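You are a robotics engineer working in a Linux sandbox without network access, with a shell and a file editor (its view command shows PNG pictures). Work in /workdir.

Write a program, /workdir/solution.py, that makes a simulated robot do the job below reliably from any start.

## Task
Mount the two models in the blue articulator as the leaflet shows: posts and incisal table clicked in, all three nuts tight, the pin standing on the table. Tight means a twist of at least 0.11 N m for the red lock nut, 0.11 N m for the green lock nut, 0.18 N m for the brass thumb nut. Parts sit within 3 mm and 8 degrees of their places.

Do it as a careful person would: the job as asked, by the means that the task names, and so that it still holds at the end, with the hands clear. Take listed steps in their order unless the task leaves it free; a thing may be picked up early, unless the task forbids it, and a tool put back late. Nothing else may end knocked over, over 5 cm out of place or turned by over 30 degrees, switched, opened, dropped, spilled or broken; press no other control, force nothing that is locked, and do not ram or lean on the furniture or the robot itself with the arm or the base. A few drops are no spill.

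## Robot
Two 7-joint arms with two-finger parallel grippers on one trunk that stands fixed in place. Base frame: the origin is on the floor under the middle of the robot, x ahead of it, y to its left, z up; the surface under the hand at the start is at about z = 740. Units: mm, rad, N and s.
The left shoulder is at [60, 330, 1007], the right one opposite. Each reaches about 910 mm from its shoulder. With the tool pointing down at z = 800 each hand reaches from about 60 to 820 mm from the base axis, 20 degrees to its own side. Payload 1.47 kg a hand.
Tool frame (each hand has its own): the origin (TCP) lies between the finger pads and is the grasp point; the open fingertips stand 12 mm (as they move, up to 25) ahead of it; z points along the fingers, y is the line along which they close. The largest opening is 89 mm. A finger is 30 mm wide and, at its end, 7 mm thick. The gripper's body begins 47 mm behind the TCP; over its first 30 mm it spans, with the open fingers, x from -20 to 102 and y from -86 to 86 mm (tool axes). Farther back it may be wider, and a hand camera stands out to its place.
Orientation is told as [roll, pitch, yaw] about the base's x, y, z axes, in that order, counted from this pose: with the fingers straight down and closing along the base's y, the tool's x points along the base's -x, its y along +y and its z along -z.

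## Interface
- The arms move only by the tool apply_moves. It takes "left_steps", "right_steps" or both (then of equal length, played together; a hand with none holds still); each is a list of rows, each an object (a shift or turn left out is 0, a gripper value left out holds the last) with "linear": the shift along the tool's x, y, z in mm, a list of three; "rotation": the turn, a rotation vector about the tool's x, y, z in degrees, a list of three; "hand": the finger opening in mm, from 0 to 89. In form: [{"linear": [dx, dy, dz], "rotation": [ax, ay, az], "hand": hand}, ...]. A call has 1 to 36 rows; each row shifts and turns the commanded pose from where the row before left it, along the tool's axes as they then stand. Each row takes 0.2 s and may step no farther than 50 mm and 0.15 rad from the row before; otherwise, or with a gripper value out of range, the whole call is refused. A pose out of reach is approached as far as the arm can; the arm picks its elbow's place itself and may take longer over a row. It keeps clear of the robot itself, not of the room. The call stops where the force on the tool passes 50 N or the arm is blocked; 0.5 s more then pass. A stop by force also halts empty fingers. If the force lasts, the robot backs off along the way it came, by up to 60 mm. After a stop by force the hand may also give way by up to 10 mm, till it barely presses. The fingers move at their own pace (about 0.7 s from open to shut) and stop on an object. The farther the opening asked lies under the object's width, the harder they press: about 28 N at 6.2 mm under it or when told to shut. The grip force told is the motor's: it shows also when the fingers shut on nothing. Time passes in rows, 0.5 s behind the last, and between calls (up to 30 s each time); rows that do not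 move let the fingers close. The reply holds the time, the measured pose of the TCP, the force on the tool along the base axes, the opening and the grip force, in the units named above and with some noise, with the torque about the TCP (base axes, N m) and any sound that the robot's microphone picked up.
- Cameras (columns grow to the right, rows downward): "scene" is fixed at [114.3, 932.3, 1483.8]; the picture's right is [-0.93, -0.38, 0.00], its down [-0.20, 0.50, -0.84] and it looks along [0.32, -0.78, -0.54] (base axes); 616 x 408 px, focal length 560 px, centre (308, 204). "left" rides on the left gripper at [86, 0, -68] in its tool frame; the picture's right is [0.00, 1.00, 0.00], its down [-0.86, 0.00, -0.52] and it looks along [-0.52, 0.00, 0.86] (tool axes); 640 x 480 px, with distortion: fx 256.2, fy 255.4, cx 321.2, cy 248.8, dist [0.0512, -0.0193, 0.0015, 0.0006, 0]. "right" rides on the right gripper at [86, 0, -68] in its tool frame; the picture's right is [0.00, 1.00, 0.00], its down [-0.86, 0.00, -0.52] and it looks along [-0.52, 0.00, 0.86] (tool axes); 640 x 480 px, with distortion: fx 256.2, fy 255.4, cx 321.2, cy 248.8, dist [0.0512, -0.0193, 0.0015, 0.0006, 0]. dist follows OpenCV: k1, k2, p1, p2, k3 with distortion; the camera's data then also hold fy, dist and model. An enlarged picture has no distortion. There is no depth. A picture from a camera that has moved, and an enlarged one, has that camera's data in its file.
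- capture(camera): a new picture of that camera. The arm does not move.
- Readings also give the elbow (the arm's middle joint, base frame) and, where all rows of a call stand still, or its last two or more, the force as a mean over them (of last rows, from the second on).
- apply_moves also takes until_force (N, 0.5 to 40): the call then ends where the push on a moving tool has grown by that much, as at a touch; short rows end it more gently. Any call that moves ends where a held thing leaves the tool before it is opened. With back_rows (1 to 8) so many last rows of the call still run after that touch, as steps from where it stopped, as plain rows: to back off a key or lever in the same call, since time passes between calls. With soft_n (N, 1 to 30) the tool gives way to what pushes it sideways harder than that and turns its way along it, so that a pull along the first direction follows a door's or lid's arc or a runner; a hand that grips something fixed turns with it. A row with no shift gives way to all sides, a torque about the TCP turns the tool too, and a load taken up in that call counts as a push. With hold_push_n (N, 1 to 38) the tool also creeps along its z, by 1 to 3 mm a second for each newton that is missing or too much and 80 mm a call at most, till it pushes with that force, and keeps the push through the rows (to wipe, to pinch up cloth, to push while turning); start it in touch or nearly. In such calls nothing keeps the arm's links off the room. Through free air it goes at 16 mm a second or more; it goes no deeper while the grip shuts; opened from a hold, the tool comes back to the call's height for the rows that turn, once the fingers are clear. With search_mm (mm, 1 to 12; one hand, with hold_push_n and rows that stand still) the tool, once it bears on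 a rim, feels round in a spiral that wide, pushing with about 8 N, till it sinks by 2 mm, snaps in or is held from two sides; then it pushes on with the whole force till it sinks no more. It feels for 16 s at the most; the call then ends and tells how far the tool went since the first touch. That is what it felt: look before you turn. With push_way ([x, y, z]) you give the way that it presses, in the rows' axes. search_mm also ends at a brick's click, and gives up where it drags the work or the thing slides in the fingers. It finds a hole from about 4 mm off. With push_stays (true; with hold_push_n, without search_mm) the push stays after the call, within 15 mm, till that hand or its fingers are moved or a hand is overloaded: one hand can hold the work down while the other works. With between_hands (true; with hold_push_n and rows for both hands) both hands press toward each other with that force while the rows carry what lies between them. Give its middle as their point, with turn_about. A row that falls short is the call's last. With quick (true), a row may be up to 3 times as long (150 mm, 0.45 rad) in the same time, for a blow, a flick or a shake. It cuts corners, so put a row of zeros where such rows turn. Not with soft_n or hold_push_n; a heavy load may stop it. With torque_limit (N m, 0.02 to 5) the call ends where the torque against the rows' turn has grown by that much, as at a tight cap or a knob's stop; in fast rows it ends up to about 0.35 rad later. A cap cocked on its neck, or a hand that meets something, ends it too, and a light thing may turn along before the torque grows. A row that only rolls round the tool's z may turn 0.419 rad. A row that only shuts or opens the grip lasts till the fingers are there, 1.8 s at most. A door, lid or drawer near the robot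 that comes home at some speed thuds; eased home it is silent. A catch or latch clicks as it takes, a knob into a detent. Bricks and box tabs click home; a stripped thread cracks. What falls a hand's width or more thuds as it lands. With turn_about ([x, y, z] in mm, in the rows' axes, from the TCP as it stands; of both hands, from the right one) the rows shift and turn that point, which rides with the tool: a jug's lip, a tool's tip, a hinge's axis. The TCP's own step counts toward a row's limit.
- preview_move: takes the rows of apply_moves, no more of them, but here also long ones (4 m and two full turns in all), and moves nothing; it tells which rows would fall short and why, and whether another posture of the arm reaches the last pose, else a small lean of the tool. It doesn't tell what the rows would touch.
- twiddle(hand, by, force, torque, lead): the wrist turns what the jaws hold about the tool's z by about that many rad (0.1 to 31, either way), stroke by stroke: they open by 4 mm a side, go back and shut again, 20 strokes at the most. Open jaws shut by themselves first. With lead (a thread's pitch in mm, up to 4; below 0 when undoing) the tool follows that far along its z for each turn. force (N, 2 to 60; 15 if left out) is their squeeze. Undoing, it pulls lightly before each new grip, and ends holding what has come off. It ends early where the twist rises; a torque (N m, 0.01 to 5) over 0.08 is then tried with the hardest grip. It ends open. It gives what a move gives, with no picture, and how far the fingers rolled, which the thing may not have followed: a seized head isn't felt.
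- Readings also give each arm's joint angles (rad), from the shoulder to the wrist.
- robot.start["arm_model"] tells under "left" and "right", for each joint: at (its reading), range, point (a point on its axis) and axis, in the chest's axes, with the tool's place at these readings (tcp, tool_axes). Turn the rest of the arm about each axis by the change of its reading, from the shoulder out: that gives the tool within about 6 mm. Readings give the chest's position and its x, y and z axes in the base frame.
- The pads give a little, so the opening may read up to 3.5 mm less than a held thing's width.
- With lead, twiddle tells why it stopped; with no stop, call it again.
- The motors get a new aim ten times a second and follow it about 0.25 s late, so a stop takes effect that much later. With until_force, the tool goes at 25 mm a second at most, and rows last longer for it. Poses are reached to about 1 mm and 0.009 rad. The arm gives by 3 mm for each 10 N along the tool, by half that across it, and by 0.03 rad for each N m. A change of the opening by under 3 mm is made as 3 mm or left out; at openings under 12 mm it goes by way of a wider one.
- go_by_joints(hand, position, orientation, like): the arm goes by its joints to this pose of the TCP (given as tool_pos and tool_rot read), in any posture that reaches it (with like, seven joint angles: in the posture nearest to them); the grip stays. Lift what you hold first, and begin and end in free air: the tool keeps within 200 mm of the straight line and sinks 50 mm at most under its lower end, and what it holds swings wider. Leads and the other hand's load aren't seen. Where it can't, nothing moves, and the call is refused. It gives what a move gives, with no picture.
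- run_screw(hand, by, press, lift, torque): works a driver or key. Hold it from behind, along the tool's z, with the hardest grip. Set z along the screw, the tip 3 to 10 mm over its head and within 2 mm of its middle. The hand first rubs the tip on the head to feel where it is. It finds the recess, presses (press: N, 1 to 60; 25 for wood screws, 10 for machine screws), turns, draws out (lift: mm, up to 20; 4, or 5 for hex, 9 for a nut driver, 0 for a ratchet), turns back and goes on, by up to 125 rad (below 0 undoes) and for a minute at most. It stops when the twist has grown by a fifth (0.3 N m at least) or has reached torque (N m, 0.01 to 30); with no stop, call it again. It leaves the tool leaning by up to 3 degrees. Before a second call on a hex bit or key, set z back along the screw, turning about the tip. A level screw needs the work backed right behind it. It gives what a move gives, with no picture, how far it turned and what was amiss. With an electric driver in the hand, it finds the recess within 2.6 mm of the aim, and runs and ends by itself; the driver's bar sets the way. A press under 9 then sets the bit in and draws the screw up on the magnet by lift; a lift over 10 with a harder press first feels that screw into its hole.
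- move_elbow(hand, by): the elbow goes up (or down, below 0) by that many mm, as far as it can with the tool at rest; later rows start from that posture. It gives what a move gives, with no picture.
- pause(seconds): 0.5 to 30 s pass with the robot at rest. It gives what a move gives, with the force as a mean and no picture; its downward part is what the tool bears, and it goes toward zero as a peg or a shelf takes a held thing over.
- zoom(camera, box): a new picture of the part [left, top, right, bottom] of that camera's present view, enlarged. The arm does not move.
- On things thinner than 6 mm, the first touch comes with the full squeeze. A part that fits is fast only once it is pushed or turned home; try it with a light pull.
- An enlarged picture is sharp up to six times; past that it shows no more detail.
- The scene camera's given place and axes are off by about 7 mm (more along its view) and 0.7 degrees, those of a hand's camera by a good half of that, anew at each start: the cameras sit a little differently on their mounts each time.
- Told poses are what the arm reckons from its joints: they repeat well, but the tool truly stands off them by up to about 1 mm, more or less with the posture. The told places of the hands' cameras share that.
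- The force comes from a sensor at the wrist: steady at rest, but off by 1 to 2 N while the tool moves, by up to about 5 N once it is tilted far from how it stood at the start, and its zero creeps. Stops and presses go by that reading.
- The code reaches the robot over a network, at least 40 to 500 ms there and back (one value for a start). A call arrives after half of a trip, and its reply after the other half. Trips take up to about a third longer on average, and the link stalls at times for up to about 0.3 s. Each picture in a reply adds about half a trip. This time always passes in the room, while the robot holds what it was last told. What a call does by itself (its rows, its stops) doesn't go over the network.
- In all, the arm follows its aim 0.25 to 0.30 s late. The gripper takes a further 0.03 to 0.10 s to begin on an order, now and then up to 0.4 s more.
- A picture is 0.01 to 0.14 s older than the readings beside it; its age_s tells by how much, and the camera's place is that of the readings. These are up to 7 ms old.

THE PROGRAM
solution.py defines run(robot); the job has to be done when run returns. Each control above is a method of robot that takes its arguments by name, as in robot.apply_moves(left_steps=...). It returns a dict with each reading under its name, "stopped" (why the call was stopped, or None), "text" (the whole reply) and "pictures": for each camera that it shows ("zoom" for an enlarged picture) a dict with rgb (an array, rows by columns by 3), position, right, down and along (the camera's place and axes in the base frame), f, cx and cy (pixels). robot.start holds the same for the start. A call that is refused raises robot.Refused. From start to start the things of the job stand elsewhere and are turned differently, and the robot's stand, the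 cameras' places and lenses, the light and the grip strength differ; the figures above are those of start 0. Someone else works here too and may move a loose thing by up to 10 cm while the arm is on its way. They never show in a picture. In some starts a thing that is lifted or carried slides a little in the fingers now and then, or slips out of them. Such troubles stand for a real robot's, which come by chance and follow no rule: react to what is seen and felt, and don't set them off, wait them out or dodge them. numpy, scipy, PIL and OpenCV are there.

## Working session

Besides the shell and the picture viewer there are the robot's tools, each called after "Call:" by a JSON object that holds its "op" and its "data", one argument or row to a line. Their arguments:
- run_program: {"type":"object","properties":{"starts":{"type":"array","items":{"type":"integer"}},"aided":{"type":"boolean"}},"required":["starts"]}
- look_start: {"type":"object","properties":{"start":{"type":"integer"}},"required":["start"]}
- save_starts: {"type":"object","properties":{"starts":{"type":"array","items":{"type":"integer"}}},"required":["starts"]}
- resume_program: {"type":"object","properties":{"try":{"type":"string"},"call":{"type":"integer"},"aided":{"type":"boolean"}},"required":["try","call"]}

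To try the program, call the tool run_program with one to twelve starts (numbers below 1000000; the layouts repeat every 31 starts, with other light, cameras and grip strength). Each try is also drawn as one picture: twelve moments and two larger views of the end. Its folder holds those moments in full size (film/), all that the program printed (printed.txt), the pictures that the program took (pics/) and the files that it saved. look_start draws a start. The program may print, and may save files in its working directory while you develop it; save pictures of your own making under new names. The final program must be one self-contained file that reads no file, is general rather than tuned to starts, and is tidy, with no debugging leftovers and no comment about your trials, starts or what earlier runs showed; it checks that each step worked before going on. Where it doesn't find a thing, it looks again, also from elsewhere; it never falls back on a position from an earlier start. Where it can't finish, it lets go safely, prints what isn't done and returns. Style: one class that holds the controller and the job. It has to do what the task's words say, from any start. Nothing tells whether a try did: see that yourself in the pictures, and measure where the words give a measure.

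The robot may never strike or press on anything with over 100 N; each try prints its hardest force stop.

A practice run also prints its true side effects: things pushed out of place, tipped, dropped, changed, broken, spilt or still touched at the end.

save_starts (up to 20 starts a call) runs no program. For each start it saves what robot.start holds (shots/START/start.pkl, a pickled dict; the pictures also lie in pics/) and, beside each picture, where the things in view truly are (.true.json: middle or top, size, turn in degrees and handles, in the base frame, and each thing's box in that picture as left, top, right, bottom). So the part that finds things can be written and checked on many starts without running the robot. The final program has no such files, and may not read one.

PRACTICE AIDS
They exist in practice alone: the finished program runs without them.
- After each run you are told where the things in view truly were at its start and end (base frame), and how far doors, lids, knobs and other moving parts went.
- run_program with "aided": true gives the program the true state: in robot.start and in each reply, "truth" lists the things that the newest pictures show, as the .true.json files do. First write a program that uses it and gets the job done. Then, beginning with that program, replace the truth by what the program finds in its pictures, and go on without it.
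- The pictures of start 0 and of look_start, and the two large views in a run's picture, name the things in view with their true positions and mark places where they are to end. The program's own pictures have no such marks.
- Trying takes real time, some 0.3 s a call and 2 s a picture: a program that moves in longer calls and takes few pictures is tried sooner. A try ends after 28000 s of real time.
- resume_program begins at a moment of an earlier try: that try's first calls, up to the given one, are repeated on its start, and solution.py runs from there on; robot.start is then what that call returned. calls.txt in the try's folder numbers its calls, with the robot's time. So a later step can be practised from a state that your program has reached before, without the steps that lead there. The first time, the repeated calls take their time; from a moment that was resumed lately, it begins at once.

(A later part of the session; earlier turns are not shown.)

```bash
cd /workdir && awk '/==== pin/{c++} c>=1' runs/038_start96/log.txt | sed -n '126,175p' | grep -v "REFUSED\|move_elbow" | cut -c1-230 | head -24; echo; awk '/==== green post/{c++} c>=1' runs/038_start107/log.txt | grep -v "approach\|offset\|hold_push\|until_force\|move_elbow" | cut -c1-190 | head -52; echo ...; awk '/==== pin/{c++} c>=1' runs/038_start107/log.txt | grep -v "approach\|offset\|hold_push\|until_force\|move_elbow" | cut -c1-190 | head -30
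```

```text
   #741 t=1863.2 r  [459.2, -528.2, 986.9] F [-0.8, -0.5, 0.1] w 0.0 | heard: thud, thud, thud / stopped in row 13 (right hand): the held thing left the tool; the commanded pose is now the measured one
!! fly short 2 mm
   #742 t=1868.2 r go_by_joints [460.3, -529.6, 987.0] F [-0.4, -0.1, 0.6] w 0.0 | heard: thud, thud, thud
!! survey ['frame']
!! put back pin
  PUT DOWN [441.1 -38.6 746.9] rpy[ 90.  15. -15.] lean 90 hand lean 53
==== hunt pin: call 781 t=1954.1
  #802 any way 5 shots 0.11 [ 290.5 -656.7  824.8] rpy[ 87.5   4.6 178.9] from [ 304. -580.  846.]
  #817 any way 5 shots 0.12 [ 687.  -642.6  747.4] rpy[  84.5   -0.5 -177.3] from [ 676. -579.  767.]
  #831 any way 5 shots 0.05 [ 310.8 -692.4  755.1] rpy[ 33.    8.2 146.4] from [ 342. -648.  814.]
!! hunt pin False lean 0
  hunted [ 476.7 -501.1  740. ] rpy[  0.    0.  -48.7]  err[548.7 559.9 778. ] tilt 87 real 114
==== hunt pin: call 833 t=2074.9
  #855 any way 5 shots 0.10 [ 298.9 -106.3  775.4] rpy[48.7  5.6 -3.2] from [ 306. -171.  836.]
  #866 any way 5 shots 0.14 [ 298.1 -148.9  747.1] rpy[87.3  0.2 -1.9] from [ 310. -227.  768.]
  #877 any way 5 shots 0.04 [ 315.4 -252.6  788.5] rpy[40.9 -0.3 15. ] from [ 337. -312.  853.]
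!! hunt pin False lean 0
  hunted [ 476.7 -501.1  740. ] rpy[  0.    0.  -48.7]  err[548.7 559.9 778. ] tilt 87 real 118
==== hunt pin: call 880 t=2197.9
  #902 any way 5 shots 0.19 [ 685.4 -617.6  750.4] rpy[ 90.1  -4.5 179.7] from [ 699. -532.  760.]
  #911 any way 5 shots 0.11 [ 890.2 -557.9  744.6] rpy[  59.1    4.6 -113.8] from [ 840. -517.  774.]
  #924 any way 5 shots 0.12 [ 606.3 -587.   767.2] rpy[ 100.1   -5.2 -176.5] from [ 614. -503.  754.]
!! hunt pin False lean 0
  hunted [ 476.7 -501.1  740. ] rpy[  0.    0.  -48.7]  err[548.7 559.9 778. ] tilt 87 real 113

==== green post: call 278 t=484.5
PICK green post left lean 16 hand lean 16 turn 270 cost 33
  #282 measure green post 0.78 [711.1 284.6 746.6] rpy[  0.1  -0.2 -98.2] d=[-0.6  1.5  0.2] err[ 0.  -0.7  0.6] 1
!! held green post 0.34 14mm 9deg
  #293 held green post 0.34 change [ -1.8 -10.    9.9] rpy[-8.8  1.6 -1.9] w=14.9 err[-8.2 -8.8 39.4] -4 tilt 13
  #294 measure frame 0.61 [621.7 -35.1 740.3] rpy[  0.1   0.1 -73.5] d=[ 1.  -1.   0.3] err[-0.5 -1.9  0.8] 0
!! put back green post
  PUT DOWN [427.3  61.6 740. ] rpy[   0.    0. -120.] lean 0 hand lean 25
!! held green post 0.36 0mm 0deg
  #297 held green post 0.36 change [ 0.1 -0.2 -0.1] rpy[-0.2 -0.1  0. ] w=14.9 err[-16.9   4.   36.8] -5 tilt 19
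  touch [ 0.5 -0.6 37.2] 0.3
==== hunt green post: call 303 t=527.4
  #330 any way 5 shots 0.37 [446.3  20.5 746.2] rpy[-37.6 -88.8  45. ] from [376.  15. 747.]
  #341 any way 5 shots 0.12 [607.3 436.5 793.4] rpy[-114.7   26.5 -135.4] from [653. 391. 771.]
!! hunt green post False lean 0
  hunted [427.7  60.9 777.2] rpy[  -0.1   -0.1 -120.2]  err[30.5 42.3 77.2] -166 tilt 90 real 176
==== hunt green post: call 343 t=639.3
  #367 any way 5 shots 0.54 [446.6  19.6 747. ] rpy[-47.2 -89.7  54. ] from [376.  15. 747.]
!! hunt green post True lean 90
  hunted [446.6  19.6 747. ] rpy[-47.2 -89.7  54. ]  err[-0.4  0.1  0.1] -39 tilt 90 real 103
!! set_in failed green post
==== green post: call 369 t=726.2
!! aside green post
PICK green post right lean 54 hand lean 36 turn 180 cost 73
  #371 measure green post 0.63 [446.4  19.8 745.4] rpy[ 74.1 -88.6 -67.3] d=[-1.6  0.3  0.2] err[-0.7  0.3 -1.2] -39 tilt 90
  PUT DOWN [407.3 -21.6 740. ] rpy[  0.   0. -60.] lean 0 hand lean 54
  #379 held green post 0.60 change [-1.7 -1.1  0. ] rpy[-0.3  0.9 -0.8] w=25.9 err[-0.4  0.2  0.6] -1 tilt 1
  touch [-0.2  0.1  0.2] 0.2
==== green post: call 387 t=789.3
PICK green post right lean 0 hand lean 0 turn 270 cost 9
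  #390 measure green post 0.70 [409.1 -23.  740.4] rpy[  0.    0.  -59.8] d=[2.3 0.8 0.4] err[-0.2 -0.4  0.4] -1
  #397 held green post 0.61 change [ 0.8 -0.1 -3.5] rpy[-0.   0.2 -0.2] w=14.0 err[-0.1 -0.4 -0.3] -1
  #398 measure frame 0.80 [622.4 -34.  739.6] rpy[ -0.    0.1 -74.2] d=[-0.8  0.9 -0.4] err[ 0.1 -0.8  0.1] -0
  touch [0.4 0.4 1.3] 0.3
  touch [0.9 0.6 1.5] 0.3
  top felt green post [ 1.  -0.3 -1.5] rpy[0.1 0.1 0.3]
  #422 measure frame 0.79 [622.3 -34.  739.9] rpy[  0.   -0.1 -74.1] d=[-0.1 -0.1 -0.1] err[ 0.  -0.7  0.4] -0
  #423 measure frame 0.78 [622.3 -33.9 740. ] rpy[  0.   -0.1 -74.1] d=[-0.1  0.  -0. ] err[ 0.  -0.6  0.5] -0
  #424 measure green post 0.81 [683.3 -64.7 744.8] rpy[  0.1  -0.1 -74.3] d=[0.3 0.2 0.8] err[ 0.2 -0.8  0.8] -0
==== red post: call 424 t=854.5
PICK red post left lean 0 hand lean 0 turn 270 cost 16
  #429 measure red post 0.07 [707.7 232.9 746.4] rpy[  0.1   0.3 -98. ] d=[-0.9  5.5 -0. ] err[ -7.4 140.3   0.4] 29
  #430 measure red post 0.07 [718.3 238.2 746.4] rpy[  0.    0.5 -97.6] d=[-7.7 15.3  0. ] err[  3.3 145.4   0.4] 29
!! survey ['rack']
==== hunt red post: call 456 t=913.0
  #480 any way 5 shots 0.51 [715.6  92.8 746.7] rpy[   0.2   -0.  -126.8] from [719.  92. 815.]
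!! hunt red post True lean 0
  hunted [715.6  92.8 746.7] rpy[   0.2   -0.  -126.8]  err[-0.1 -0.9  0.7] 0 real 91
!! pick failed red post
==== red post: call 482 t=966.3
PICK red post left lean 0 hand lean 0 turn 270 cost 12
  #484 measure red post 0.70 [715.8  92.4 747. ] rpy[   0.4    0.1 -126.7] d=[0.2 0.5 0.3] err[ 0.  -1.3  1. ] 0
...
==== pin: call 793 t=2013.2
PICK pin left lean 0 hand lean 0 turn 225 cost 5
  #796 measure pin 0.06 [699.9 181.7 746.4] rpy[ -0.   -0.2 -98.2] d=[2.9 5.1 0. ] err[  1.  137.8   0.4] tilt 5
  #797 measure pin 0.05 [709.1 172.8 746.4] rpy[  0.7   0.7 -98.1] d=[10.4 15.5 -0. ] err[  9.6 128.3   0.4] tilt 5
!! survey ['rack']
==== hunt pin: call 820 t=2064.4
  #834 any way 4 shots 0.13 [773.6 137.4 769.3] rpy[104.7  -3.1 -50. ] from [720.  92. 741.]
  #849 any way 5 shots 0.15 [711.2  63.8 739.7] rpy[ 72.6  -2.6 128. ] from [774. 107. 756.]
  #860 any way 5 shots 0.21 [673.7  19.7 763.5] rpy[ 89.1   0.  132.9] from [734.  71. 755.]
!! hunt pin False lean 0
  hunted [695.3 185.3 746.4] rpy[  0.    0.  -98.2]  err[ -3.7 141.3   0.4] tilt 5 real 109
==== hunt pin: call 862 t=2167.0
  #884 any way 5 shots 0.14 [643.8  26.7 759.6] rpy[ 86.8   0.  136. ] from [687.  82. 756.]
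  #895 any way 5 shots 0.15 [705.5  83.4 766.5] rpy[ 94.9   0.7 133.8] from [761. 131. 743.]
  #907 any way 5 shots 0.19 [838.5 486.2 755. ] rpy[78.5 -0.2 -4.1] from [821. 412. 786.]
!! hunt pin False lean 0
  hunted [695.3 185.3 746.4] rpy[  0.    0.  -98.2]  err[ -3.7 141.3   0.4] tilt 5 real 121
==== hunt pin: call 909 t=2287.3
  #934 any way 5 shots 0.33 [689.  -39.5 746.5] rpy[  89.8    1.5 -161.8] from [680.  27. 750.]
  #945 any way 5 shots 0.57 [695.4  42.1 745.9] rpy[ 2.7  4.2 47.9] from [703.  44. 826.]
!! hunt pin True lean 5
  hunted [695.4  42.1 745.9] rpy[ 2.7  4.2 47.9]  err[ 0.1 -0.9 -0.3] tilt 5 real 96
!! pick failed pin
==== pin: call 947 t=2381.6
PICK pin left lean 8 hand lean 3 turn 150 cost 18
  #951 measure pin 0.83 [694.6  41.7 747. ] rpy[ 3.1  4.8 47.9] d=[-1.   0.4  1. ] err[-0.3 -1.2  0.7] tilt 5
  #958 held pin 0.85 change [ 0.4 -0.2 -0.1] rpy[-0.6 -0.1  0. ] w=14.0 err[-0.8 -1.   0.3] tilt 1
  #959 measure frame 0.75 [622.5 -33.3 739.6] rpy[ -0.   0. -73.] d=[-0.1 -0.3 -0.4] err[-0.7 -0.2  0.2] 0
  #960 measure upper arm 0.62 [623.1 -34.2 816.9] rpy[ -0.1   0.2 -73.3] d=[ 1.9 -0.5  0.6] err[-1.   0.3 -0.1] 1
  touch [0.4 0.8 0.7] 0.4
```

```bash
cd /workdir; wc -l src/*.py; cat build.sh; ls runs | tail -20
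```

```text
  476 src/a_geo.py
  242 src/b_parts.py
  924 src/c_job.py
  130 src/d_dev.py
    4 src/e_run.py
 1776 total
#!/bin/bash
# usage: build.sh [experiment.py]
cd /workdir
if [ -n "$1" ]; then cat src/a_geo.py src/b_parts.py src/c_*.py src/d_dev.py "$1" > solution.py; else cat src/a_geo.py src/b_parts.py src/c_*.py src/e_run.py > solution.py; fi
python3 -m py_compile solution.py
030_start70
031_start63
032_start68
033_start75
034_start71
035_start71
036_start68
037_start71
038_start100
038_start103
038_start104
038_start105
038_start106
038_start107
038_start108
038_start93
038_start94
038_start95
038_start96
038_start97
```

```bash
cd /workdir; sed -n 1,420p src/c_job.py
```

```text
GOOD, FAIR = 0.38, 0.3  # shares of a model's edges that a sure and a likely fit meet


class Articulator:
    """The controller of both arms, and the job."""

    def __init__(self, robot):
        self.robot = robot
        self.reading = dict(robot.start)
        self.parts = make_parts()
        self.aim = {hand: self.tool(hand) for hand in SIDE}
        self.mount = {hand: MOUNT for hand in SIDE}
        self.shoulder = {hand: np.add(robot.start['chest position'], robot.start['arm_model'][hand]['point'][0])
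                         for hand in SIDE}
        self.lens = {hand: robot.start['pictures'][hand] for hand in SIDE}
        self.parked = set()
        self.where = {}
        self.held = None
        self.mounted = []
        self.racked = set(RACKED)
        self.leeway = {name: 2.3 if name in STACK else 3.5 for name in ORDER}
        self.strangers = np.zeros((0, 3))
        self.misses = []
        self.shaken = False
        self.snapped = False
        self.bias = 0.0

    # ------------------------------------------------------------ moving

    def note(self, reply):
        self.reading.update(reply)
        self.snapped |= 'snap' in str(reply.get('heard'))
        return reply

    def tool(self, hand):
        T = np.eye(4)
        T[:3, :3] = Rotation.from_euler('xyz', self.reading[hand + '_tool_rot']).as_matrix()
        T[:3, 3] = self.reading[hand + '_tool_pos']
        return T @ DOWN

    def opening(self, hand):
        return self.reading[hand + '_grip_width']

    def force(self, hand):
        return np.array(self.reading[hand + '_contact_force'], float)

    def holding(self, hand):
        return self.held is not None and self.held.hand == hand

    def play(self, hand, poses, grip=None, rest=0, **options):
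        """Takes the tool through the poses, one a row. Returns why it was stopped, if it was."""
        poses = list(poses) + [poses[-1] if len(poses) else self.aim[hand]] * rest
        for first in range(0, len(poses), 36):
            rows = []
            for T in poses[first:first + 36]:
                step = inv(self.aim[hand]) @ T
                rows.append({'linear': step[:3, 3].tolist(), 'rotation': (turn_of(step) / DEG).tolist()})
                self.aim[hand] = T
            if grip is not None:
                rows[0]['hand'] = float(np.clip(grip, 0, 89))
            stopped = self.note(self.robot.apply_moves(**{hand + '_steps': rows}, **options))['stopped']
            distance, angle = gap(self.aim[hand], self.tool(hand))
            if stopped or distance > 2 or angle > 0.015 or 'hold_push_n' in options:
                self.aim[hand] = self.tool(hand)
            if stopped or (distance > 6 or angle > 0.06) and 'hold_push_n' not in options:
                return stopped or 'fell short'
        return None

    def line(self, hand, goal, step=40.0, **options):
        return self.play(hand, between(self.aim[hand], goal, step), **options)

    def approach(self, hand, goal, height):
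        """Sinks to about a height over the goal, taking out the lag that friction leaves in the joints."""
        self.line(hand, self.within_reach(hand, raised(goal, max(height + 4, self.aim[hand][2, 3] - goal[2, 3]))), 15)
        for level in height + np.array([4, 2, 1, 0, -0.5, -1, -1.5]):
            stopped = self.line(hand, raised(goal, level), 4, rest=2, until_force=7)
            if stopped:
                return stopped
            miss, self.bias = inv(raised(goal, level)) @ self.tool(hand), np.clip(self.force(hand)[2], -4, 4)
            if level < height + 3 and np.hypot(*(self.tool(hand) - goal)[:2, 3]) < 0.35:
                break
            self.aim[hand] = raised(goal, level) @ pose(0.6 * miss[:3, 3], 0.6 * turn_of(miss))
        return None

    def grip(self, hand, opening):
        self.play(hand, [], grip=opening, rest=3)

    def slack(self, hand, T):
        """How much farther the arm could stretch at this pose."""
        flange = T[:3, 3] - 247 * T[:3, 2] - self.shoulder[hand]
        along = flange @ T[:3, 2]
        return 631 - np.hypot(along, np.linalg.norm(flange - along * T[:3, 2]) - 76)

    def within_reach(self, hand, T):
        inward = unit((self.shoulder[hand] - T[:3, 3]) * [1, 1, 0])
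        for _ in range(4):
            T = pose(inward * max(0.0, -self.slack(hand, T))) @ T
        return T

    def bearing(self, hand, point):
        return np.arctan2(point[1] - self.shoulder[hand][1], point[0] - self.shoulder[hand][0])

    def wrist(self, hand, T):
        """The wrist's turn, from its stop with the camera toward the shoulder."""
        return wrap(SIDE[hand] * (yaw_of(T) - self.bearing(hand, T[:3, 3])) - 155 * DEG) + 155 * DEG

    def obstacles(self, *without):
        clouds = [apply(T, self.parts[name].model.cloud) for name, T in self.where.items() if name not in without]
        return np.concatenate(clouds + [self.strangers])

    def distance(self, points, *without):
        """How near the points come to anything, as seen from above."""
        return cKDTree(self.obstacles(*without)[:, :2]).query(points[:, :2])[0].min()

    def route(self, hand, goal, rise, retreat):
        """Up, across and down, with the wrist turning the way round that its joint allows."""
        start = self.aim[hand]
        turned = self.reading[hand + '_joint angles'][6] + np.pi - 15 * DEG
        first = turned + wrap(self.wrist(hand, start) - turned)
        yaws = [self.bearing(hand, T[:3, 3]) + SIDE[hand] * w for T, w in ((start, first), (goal, self.wrist(hand, goal)))]
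        leans = [flat(yaw=-yaw) @ T for yaw, T in zip(yaws, (start, goal))]
        corners = [start]
        for t in np.linspace(0, 1, 2 + int(max(abs(yaws[1] - yaws[0]) / 0.25, gap(start, goal)[0] / 78))):
            T = flat(yaw=yaws[0] + t * (yaws[1] - yaws[0])) @ leans[0] @ pose(turn=t * turn_of(inv(leans[0]) @ leans[1]))
            T[:3, 3] = start[:3, 3] + t * (goal[:3, 3] - start[:3, 3])
            T[0, 3] -= retreat * min(1.0, 4 * t, 4 - 4 * t)
            if rise:
                T[2, 3] = max(start[2, 3], goal[2, 3]) + rise
            corners.append(self.within_reach(hand, T))
        corners.append(goal)
        return [T for A, B in zip(corners, corners[1:]) if np.dot(gap(A, B), [1, 100]) > 0.01 for T in between(A, B)]

    def fly(self, hand, goal, grip=None):
        """Goes to a pose in free air, by the lowest route that keeps clear of everything."""
        cloud, opening = self.obstacles(), max(self.opening(hand), grip or 0)
        load = self.holding(hand) and (cKDTree(cloud), apply(self.held.pose, self.parts[self.held.name].model.cloud[::3]))

        def clearance(T):
            free = min(hand_clearance(T, opening, cloud), *heights(T, opening))
            if load:
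                points = apply(T, load[1])
                free = min(free, load[0].query(points, distance_upper_bound=40)[0].min(), points[:, 2].min() - TABLE)
            return free

        wanted = min(18.0, clearance(self.aim[hand]) - 1, clearance(goal) - 1)
        best, path = -1.0, []
        for rise, retreat in ((0, 0), (1, 0), (30, 0), (60, 0), (95, 0), (60, 70), (130, 0), (110, 80), (170, 130)):
            poses = self.route(hand, goal, rise, retreat)
            free = min(map(clearance, poses), default=wanted)
            if free > best:
                best, path = free, poses
            if free >= wanted:
                break
        stopped = self.play(hand, path, grip=grip, rest=2)
        if not stopped and gap(self.tool(hand), goal)[0] > 1.5:
            stopped = self.line(hand, goal, rest=2)
        return not stopped and np.dot(gap(self.tool(hand), goal), [1, 100]) < 8

    def travel(self, hand, goal, grip=None):
        """Takes a hand to a pose over the work, with the other one out of its way. Tells if it got there."""
        self.park('left' if hand == 'right' else 'right')
        for _ in range(2):
            if self.twisted(hand):
                self.note(self.robot.move_elbow(hand=hand, by=150))
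                self.aim[hand] = self.tool(hand)
            if self.twisted(hand, 1.9 if self.holding(hand) else 1.0):
                self.park(hand)
            self.parked.discard(hand)
            arrived = self.fly(hand, goal, grip)
            if not self.twisted(hand, 1.9):
                break
        return arrived

    def twisted(self, hand, limit=1.0):
        return np.abs(np.take(self.reading[hand + '_joint angles'], [2, 4])).max() > limit

    def park(self, hand):
        """Takes a hand aside and, if its arm has wound itself up, back to a plain posture."""
        rest = tool_pose(self.shoulder[hand] + (400, 200 * SIDE[hand], -20), 120 * DEG * SIDE[hand])
        if hand in self.parked:
            return
        if self.tool(hand)[2, 3] < rest[2, 3] + 40:
            self.fly(hand, rest)
        if self.twisted(hand) or gap(self.tool(hand), rest)[0] > 10:
            try:
                self.note(self.robot.go_by_joints(hand=hand, position=rest[:3, 3].tolist(), orientation=[0, 0, yaw_of(rest)],
                                                  like=[-0.45, -0.1, 0, 2.1, 0, 1.15, -1.5]))
                self.aim[hand] = self.tool(hand)
            except self.robot.Refused:
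                self.fly(hand, rest)
        self.parked.add(hand)

    # ------------------------------------------------------------ looking

    def pixels(self, hand, T, points):
        """Where points would lie in the hand camera's whole picture with the tool at T."""
        lens, d = self.lens[hand], apply(inv(T @ self.mount[hand]), points)
        xy = d[:, :2] / np.maximum(d[:, 2:], 1.0)
        r2 = np.minimum((xy ** 2).sum(1, keepdims=True), 2.5)
        return xy * (1 + lens['dist'][0] * r2 + lens['dist'][1] * r2 ** 2) * lens['f'] + [lens['cx'], lens['cy']]

    def shoot(self, hand, points, margin=0.0, name=None):
        """An enlarged picture of the points and a margin round them, with what could hide the named part in it."""
        T, size = self.tool(hand), np.array(self.lens[hand]['rgb'].shape[1::-1])
        pixels = self.pixels(hand, T, np.concatenate([points + d for d in np.r_[np.eye(3)[:2], -np.eye(3)[:2]] * margin]))
        low, high = pixels.min(0) - 3, pixels.max(0) + 3
        half = size * np.clip(((high - low) / size).max(), 1 / 6, 1) / 2
        middle = np.clip((low + high) / 2, half, size - half)
        area = np.round(np.r_[middle - half, middle + half]).astype(int).tolist()
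        picture = self.robot.zoom(camera=hand, box=area)['pictures']['zoom']
        axes = np.stack([picture['right'], picture['down'], picture['along']], 1)
        T[:3, :3] = Rotation.from_matrix(axes @ MOUNT[:3, :3].T).as_matrix()
        carried = {self.held.name: T @ self.held.pose} if self.holding(hand) else {}
        others = [(self.parts[other].model, at) for other, at in {**self.where, **carried}.items()
                  if other != name and np.linalg.norm(at[:2, 3] - points[:, :2].mean(0)) < 200]
        return SimpleNamespace(hand=hand, tool=T, camera=T @ self.mount[hand], f=picture['f'], cx=picture['cx'],
                               cy=picture['cy'], image=cv2.GaussianBlur(picture['rgb'].astype(np.float32), (0, 0), 1.0),
                               others=[(finger_model(round(self.opening(hand))), T)] + others)

    def wide_view(self, hand):
        view = self.shoot(hand, apply(self.tool(hand), [(0, 0, 200)]), 900)
        view.tones = tones(view)
        return view

    def measure(self, hand, name, guess, span=4.0, swing=6 * DEG, doubt=(0.6, 0.004)):
        """Fits a part within span and swing of a guess; doubt is that in its height and lean."""
        p = self.parts[name]
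        shot = self.shoot(hand, apply(guess, p.model.corners), span + 2, name)
        step = max(1.0, span / 9)
        turn = 1.6 * step / np.linalg.norm((p.model.high - p.model.low)[:2] / 2.4)
        count = int(min(swing, np.pi / p.fold) / turn + 0.5) if p.fold else 0
        poses = [about(guess, guess[:3, 3], (0, 0, k * turn)) for k in range(-count, count + 1)]
        spread = (3, 3, doubt[0], doubt[1], doubt[1], 0.1 if p.fold else 1e-4)
        fits = [refine([shot], p.model, T, spread, 1.5 * step)
                for T in search([shot], p.model, poses, lattice(np.eye(3)[:2], span, step), step)]
        return max(fits, key=lambda fit: fit[1], default=(guess, 0.0)) + (shot,)

    def fit_held(self, shot, guess, span, swing, keep, skews=(0,)):
        """The best fit of the held part, slid by span and swung by swing degrees at most between the pads.

        Returns its worth, which also grows with how much of the part it shows, its pose and its score.
        """
        p, step, closing = self.parts[self.held.name], max(1.0, span / 14), shot.tool[:3, 1]
        pads = apply(shot.tool, (0, 0, fingertip(self.opening(shot.hand)) - self.held.hold.depth / 2))
        poses = [about(guess, pads, (closing * a + np.cross(closing, guess[:3, 2]) * b) * DEG)
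                 for a in range(-swing, swing + 1, 3) for b in skews]
        spread = (1, 1, 0.6, 0.03, 0.03, 0.04 if p.fold else 1e-4)
        starts = [guess] + search([shot], p.model, poses, lattice(shot.tool[:3, [0, 2]].T, span, step), step, keep)
        fits = [refine([shot], p.model, T, spread, 2.0) for T in starts]
        return max(((score * shown([shot], p.model, T) ** 0.5 * (1.05 if T is fits[0][0] else 1), T, score)
                    for T, score in fits), key=lambda fit: fit[0])

    def measure_held(self, hand):
        """Finds how the part sits between the fingers, looking again if it has moved far. Returns the score."""
        name = self.held.name
        skews = range(-8, 9, 2) if self.parts[name].tall else (0,)
        for _ in range(3):
            shot = self.shoot(hand, apply(self.tool(hand) @ self.held.pose, self.parts[name].model.corners), 7, name)
            guess = shot.tool @ self.held.pose
            near = self.fit_held(shot, guess, 6, 12, 3, skews)
            far = self.fit_held(shot, self.fit_held(shot, guess, 21, 27, 6)[1], 5, 12, 3, skews)
            _, T, score = far if far[0] > 1.1 * near[0] else near
            self.held.pose = inv(shot.tool) @ T
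            if np.dot(gap(guess, T), [1, 30]) < 4:
                break
        return score

    def go_round(self, hand, points, distance):
        """Stops the hand at up to five poses round the points, from which its camera sees them ahead of the fingers."""
        middle, cloud = (points.min(0) + points.max(0)) / 2, self.obstacles()
        sight = apply(self.mount[hand], (0, -0.17 * distance, 0.985 * distance))
        for turn, tilts in ((25, (-15, -25)), (85, (10, -5, -20)), (150, (0, 20, 35, 50)), (225, (20, 35, 5, 50)),
                            (295, (-10, 5, -25))):
            for tilt in tilts:
                T = tool_pose(middle, self.bearing(hand, middle) + SIDE[hand] * turn * DEG, tilt * DEG)
                T = self.within_reach(hand, T @ pose(-sight))
                pixels = self.pixels(hand, T, points)
                seen = (pixels > 10).all() and (pixels < (630, 340)).all()
                if seen and 10 * DEG < self.wrist(hand, T) < 320 * DEG and hand_clearance(T, 89, cloud) > 25:
                    if self.travel(hand, T, 89):
                        yield T
                    break

    def calibrate(self, hand):
        """Finds how the camera sits on the hand, from views of the frame all round."""
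        frame, shots = self.parts['frame'].model, []
        for _ in self.go_round(hand, apply(self.where['frame'], frame.corners), 240):
            guess = shots[-1].seen if shots else self.where['frame']
            T, _, shot = self.measure(hand, 'frame', guess, 18, 6 * DEG, (5, 0.015))
            shot.seen, score = refine([shot], frame, T, (3, 3, 5, 0.02, 0.02, 0.02))
            shot.edges = find_edges(shot, frame, shot.seen, 0.8)
            shots += [shot] * int(score > 0.4)
        if len(shots) < 3:
            return False
        start, mount = flat(*shots[0].seen[:2, 3], TABLE, yaw_of(shots[0].seen)), self.mount[hand]

        def errors(x):
            return np.concatenate([edge_errors(s.edges, start @ flat(*x[6:10]),
                                               pose(x[10 + 3 * k:13 + 3 * k]) @ s.tool @ mount @ pose(x[:3], x[3:6]))
                                   for k, s in enumerate(shots)])

        spread = np.r_[4, 4, 5, 0.008, 0.008, 0.008, 20, 20, 0.2, 0.1, np.full(3 * len(shots), 0.25)]
        x = np.zeros(len(spread))
        for tolerance in (15, 5, 1.5, 0.5, 0.3):
            x, score = solve(errors, [s.edges for s in shots], x, spread, tolerance)
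        if score > 0.4:
            self.mount[hand], self.where['frame'] = mount @ pose(x[:3], x[3:6]), start @ flat(*x[6:10])
        return score > 0.4

    # ------------------------------------------------------------ finding

    def survey(self, names, everywhere=False):
        """Looks over the table for these parts, first where the first one was. Returns the views, and what is missing."""
        before, quality, views = dict(self.where), dict.fromkeys(names, 0.0), []
        stations = [('left', 420, 150), ('left', 680, 150), ('right', 420, -290), ('right', 680, -290)]
        if not everywhere and names[0] in before:
            stations.sort(key=lambda s: np.linalg.norm(before[names[0]][:2, 3] - s[1:] - (60, 0)))
        further = [('right', 540, -70), ('left', 540, 330), ('right', 540, -460), ('left', 330, -60)]
        for hand, x, y in stations + further:
            if min(quality.values()) > 0.2 and (len(views) >= len(stations) or not everywhere):
                break
            T = tool_pose((0, 0, 0), np.pi, 27 * DEG)
            T = self.within_reach(hand, pose((x, y, TABLE + 380) - apply(T, self.mount[hand][:3, 3])) @ T)
            if not self.travel(hand, T, None if self.holding(hand) else 89):
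                continue
            view = self.wide_view(hand)
            views.append(view)
            for name in names:
                p = self.parts[name]
                for likeness, guess in spots(view, p.model, p.colour, p.fold):
                    if name == 'rack':
                        likeness, guess = self.face_rack(view, likeness, guess, before)
                    known = quality[name] > 0.3 and gap(guess, self.where[name])[0] < 25
                    taken = not everywhere and name in ORDER and self.distance(guess[None, :3, 3], name) < 8
                    if likeness > max(0.35, quality[name]) and not known and not taken:
                        swing = 12 * DEG if np.ptp(p.model.corners) > 100 else np.pi
                        T, score, _ = self.measure(hand, name, guess, 16, swing, (3, 0.01))
                        if score > (FAIR if everywhere else GOOD) and likeness * score > quality[name]:
                            quality[name] = likeness * score
                            self.settle(name, upright(T))
        return views, [name for name in names if not quality[name]]

    def face_rack(self, view, likeness, guess, before):
        """Tells the rack from other white bars, and which way round it stands, by its last place or its posts."""
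        turns = [guess, guess @ flat(yaw=np.pi)]
        if 'rack' in before:
            T = min(turns, key=lambda T: gap(T, before['rack'])[1])
            return 1.5 * likeness * (gap(T, before['rack'])[0] < 130), T
        shares = []
        for T in turns:
            pixels = [project(view, apply(T @ RACKED[name], [[(x, y, 65) for x in (-12, -6, 0, 6, 12) for y in (-12, 0, 12)]]))[0]
                      for name in POSTS]
            shares.append(np.mean([min(1.0, 5 * sample(painted(view, self.parts[name].colour).astype(np.float32), at).mean())
                                   for name, at in zip(POSTS, pixels)]))
        return 1.8 * likeness * max(shares), turns[np.argmax(shares)]

    def settle(self, name, T):
        """Notes where a part stands, and with it what it carries."""
        if name == 'frame':
            self.where.update({rider: T @ inv(self.where[name]) @ self.where[rider] for rider in self.mounted})
        if name == 'rack':
            self.where.update({rider: T @ RACKED[rider] for rider in self.racked})
        self.where[name] = T

    def map_table(self, names):
        """Finds these parts, and takes everything else on the table as something to keep clear of."""
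        views, missing = self.survey(names, everywhere=True)
        if missing:
            raise RuntimeError('cannot find the ' + ' or the '.join(missing))
        self.strangers = relief(views, [(self.parts[name].model, self.where[name]) for name in names])

    def hunt(self, name, place):
        """Looks round a place for a part, whichever way up it may lie. Tells if it is found."""
        p, place = self.parts[name], np.r_[place[:2], TABLE]
        hand = max(SIDE, key=lambda hand: self.slack(hand, tool_pose(place, 0)))
        alike = [(self.parts[other].model, T) for other, T in self.where.items()
                 if other != name and self.parts[other].colour == p.colour]
        alike += [(MOUTH, self.where['rack'] @ RACKED[post]) for post in POSTS if p.colour == 'black']
        views = [self.wide_view(hand) for _ in self.go_round(hand, place + lattice(np.eye(3)[:2], 40, 40), 280)]
        found = lumps(views, p.colour, alike, self.obstacles(name)) if len(views) > 1 else []
        found = [(np.linalg.norm(point - place) - 25 * np.log(size), point) for point, size in found
                 if cKDTree(self.strangers[:, :2]).query(point[:2])[0] > 6]
        for _, point in sorted(found, key=lambda f: f[0])[:3]:
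            reach = np.linalg.norm(p.model.corners - p.head, axis=1).max() + 6
            ring = point + np.c_[circle(reach, corners=8), np.zeros(8)]
            shots = [self.shoot(hand, ring, 0, name) for _ in self.go_round(hand, point + 0.6 * (ring - point), 220)]
            shots.sort(key=lambda shot: unit(point - shot.camera[:3, 3])[2])
            T, score = fit_any_way(shots, p.model, p.fold, p.head, point) if len(shots) > 1 else (None, 0.0)
            if score > GOOD:
                self.racked.discard(name)
                self.where[name] = upright(T) if standing(T) else T
                return True
        return False

    def find(self, name, fallen=False):
        """Looks for a part that has been moved, on its own or with the rack, or that has fallen."""
        last = apply(self.where[name], self.parts[name].model.middle)
        if name in self.racked:
            self.survey(['rack'])
            if np.linalg.norm(apply(self.where[name], self.parts[name].model.middle) - last) > 6:
                return
        places = sorted(product((450, 690), (-280, 0, 280)), key=lambda place: np.linalg.norm(last[:2] - place))
        ways = [partial(self.hunt, name, place) for place in [last] + places + [last] if name in ORDER]
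        if name not in RACKED:
            ways.insert(int(fallen), lambda: not self.survey([name])[1])
            ways.append(lambda: not self.survey([name])[1])
        if not any(way() for way in ways):
            raise RuntimeError(f'cannot find the {name}')

    def locate(self, hand, name):
        """Measures a part from where the hand is. Tells if it was there; if not, it is looked for."""
        guess = self.where[name]
        for span, swing in ((5, 6), (16, 25), (45, 45))[:3 if name == 'frame' else 2 - tumbled(guess)]:
            T, score, _ = self.measure(hand, name, guess, span, swing * DEG, (0.6, 0.004) if standing(guess) else (0.8, 0.03))
            if score > (FAIR if tumbled(guess) else GOOD):
                self.settle(name, upright(T) if standing(guess) else guess if tumbled(guess) and gap(T, guess)[0] < 2 else T)
                return True
        self.find(name, tumbled(guess))
        return False
```

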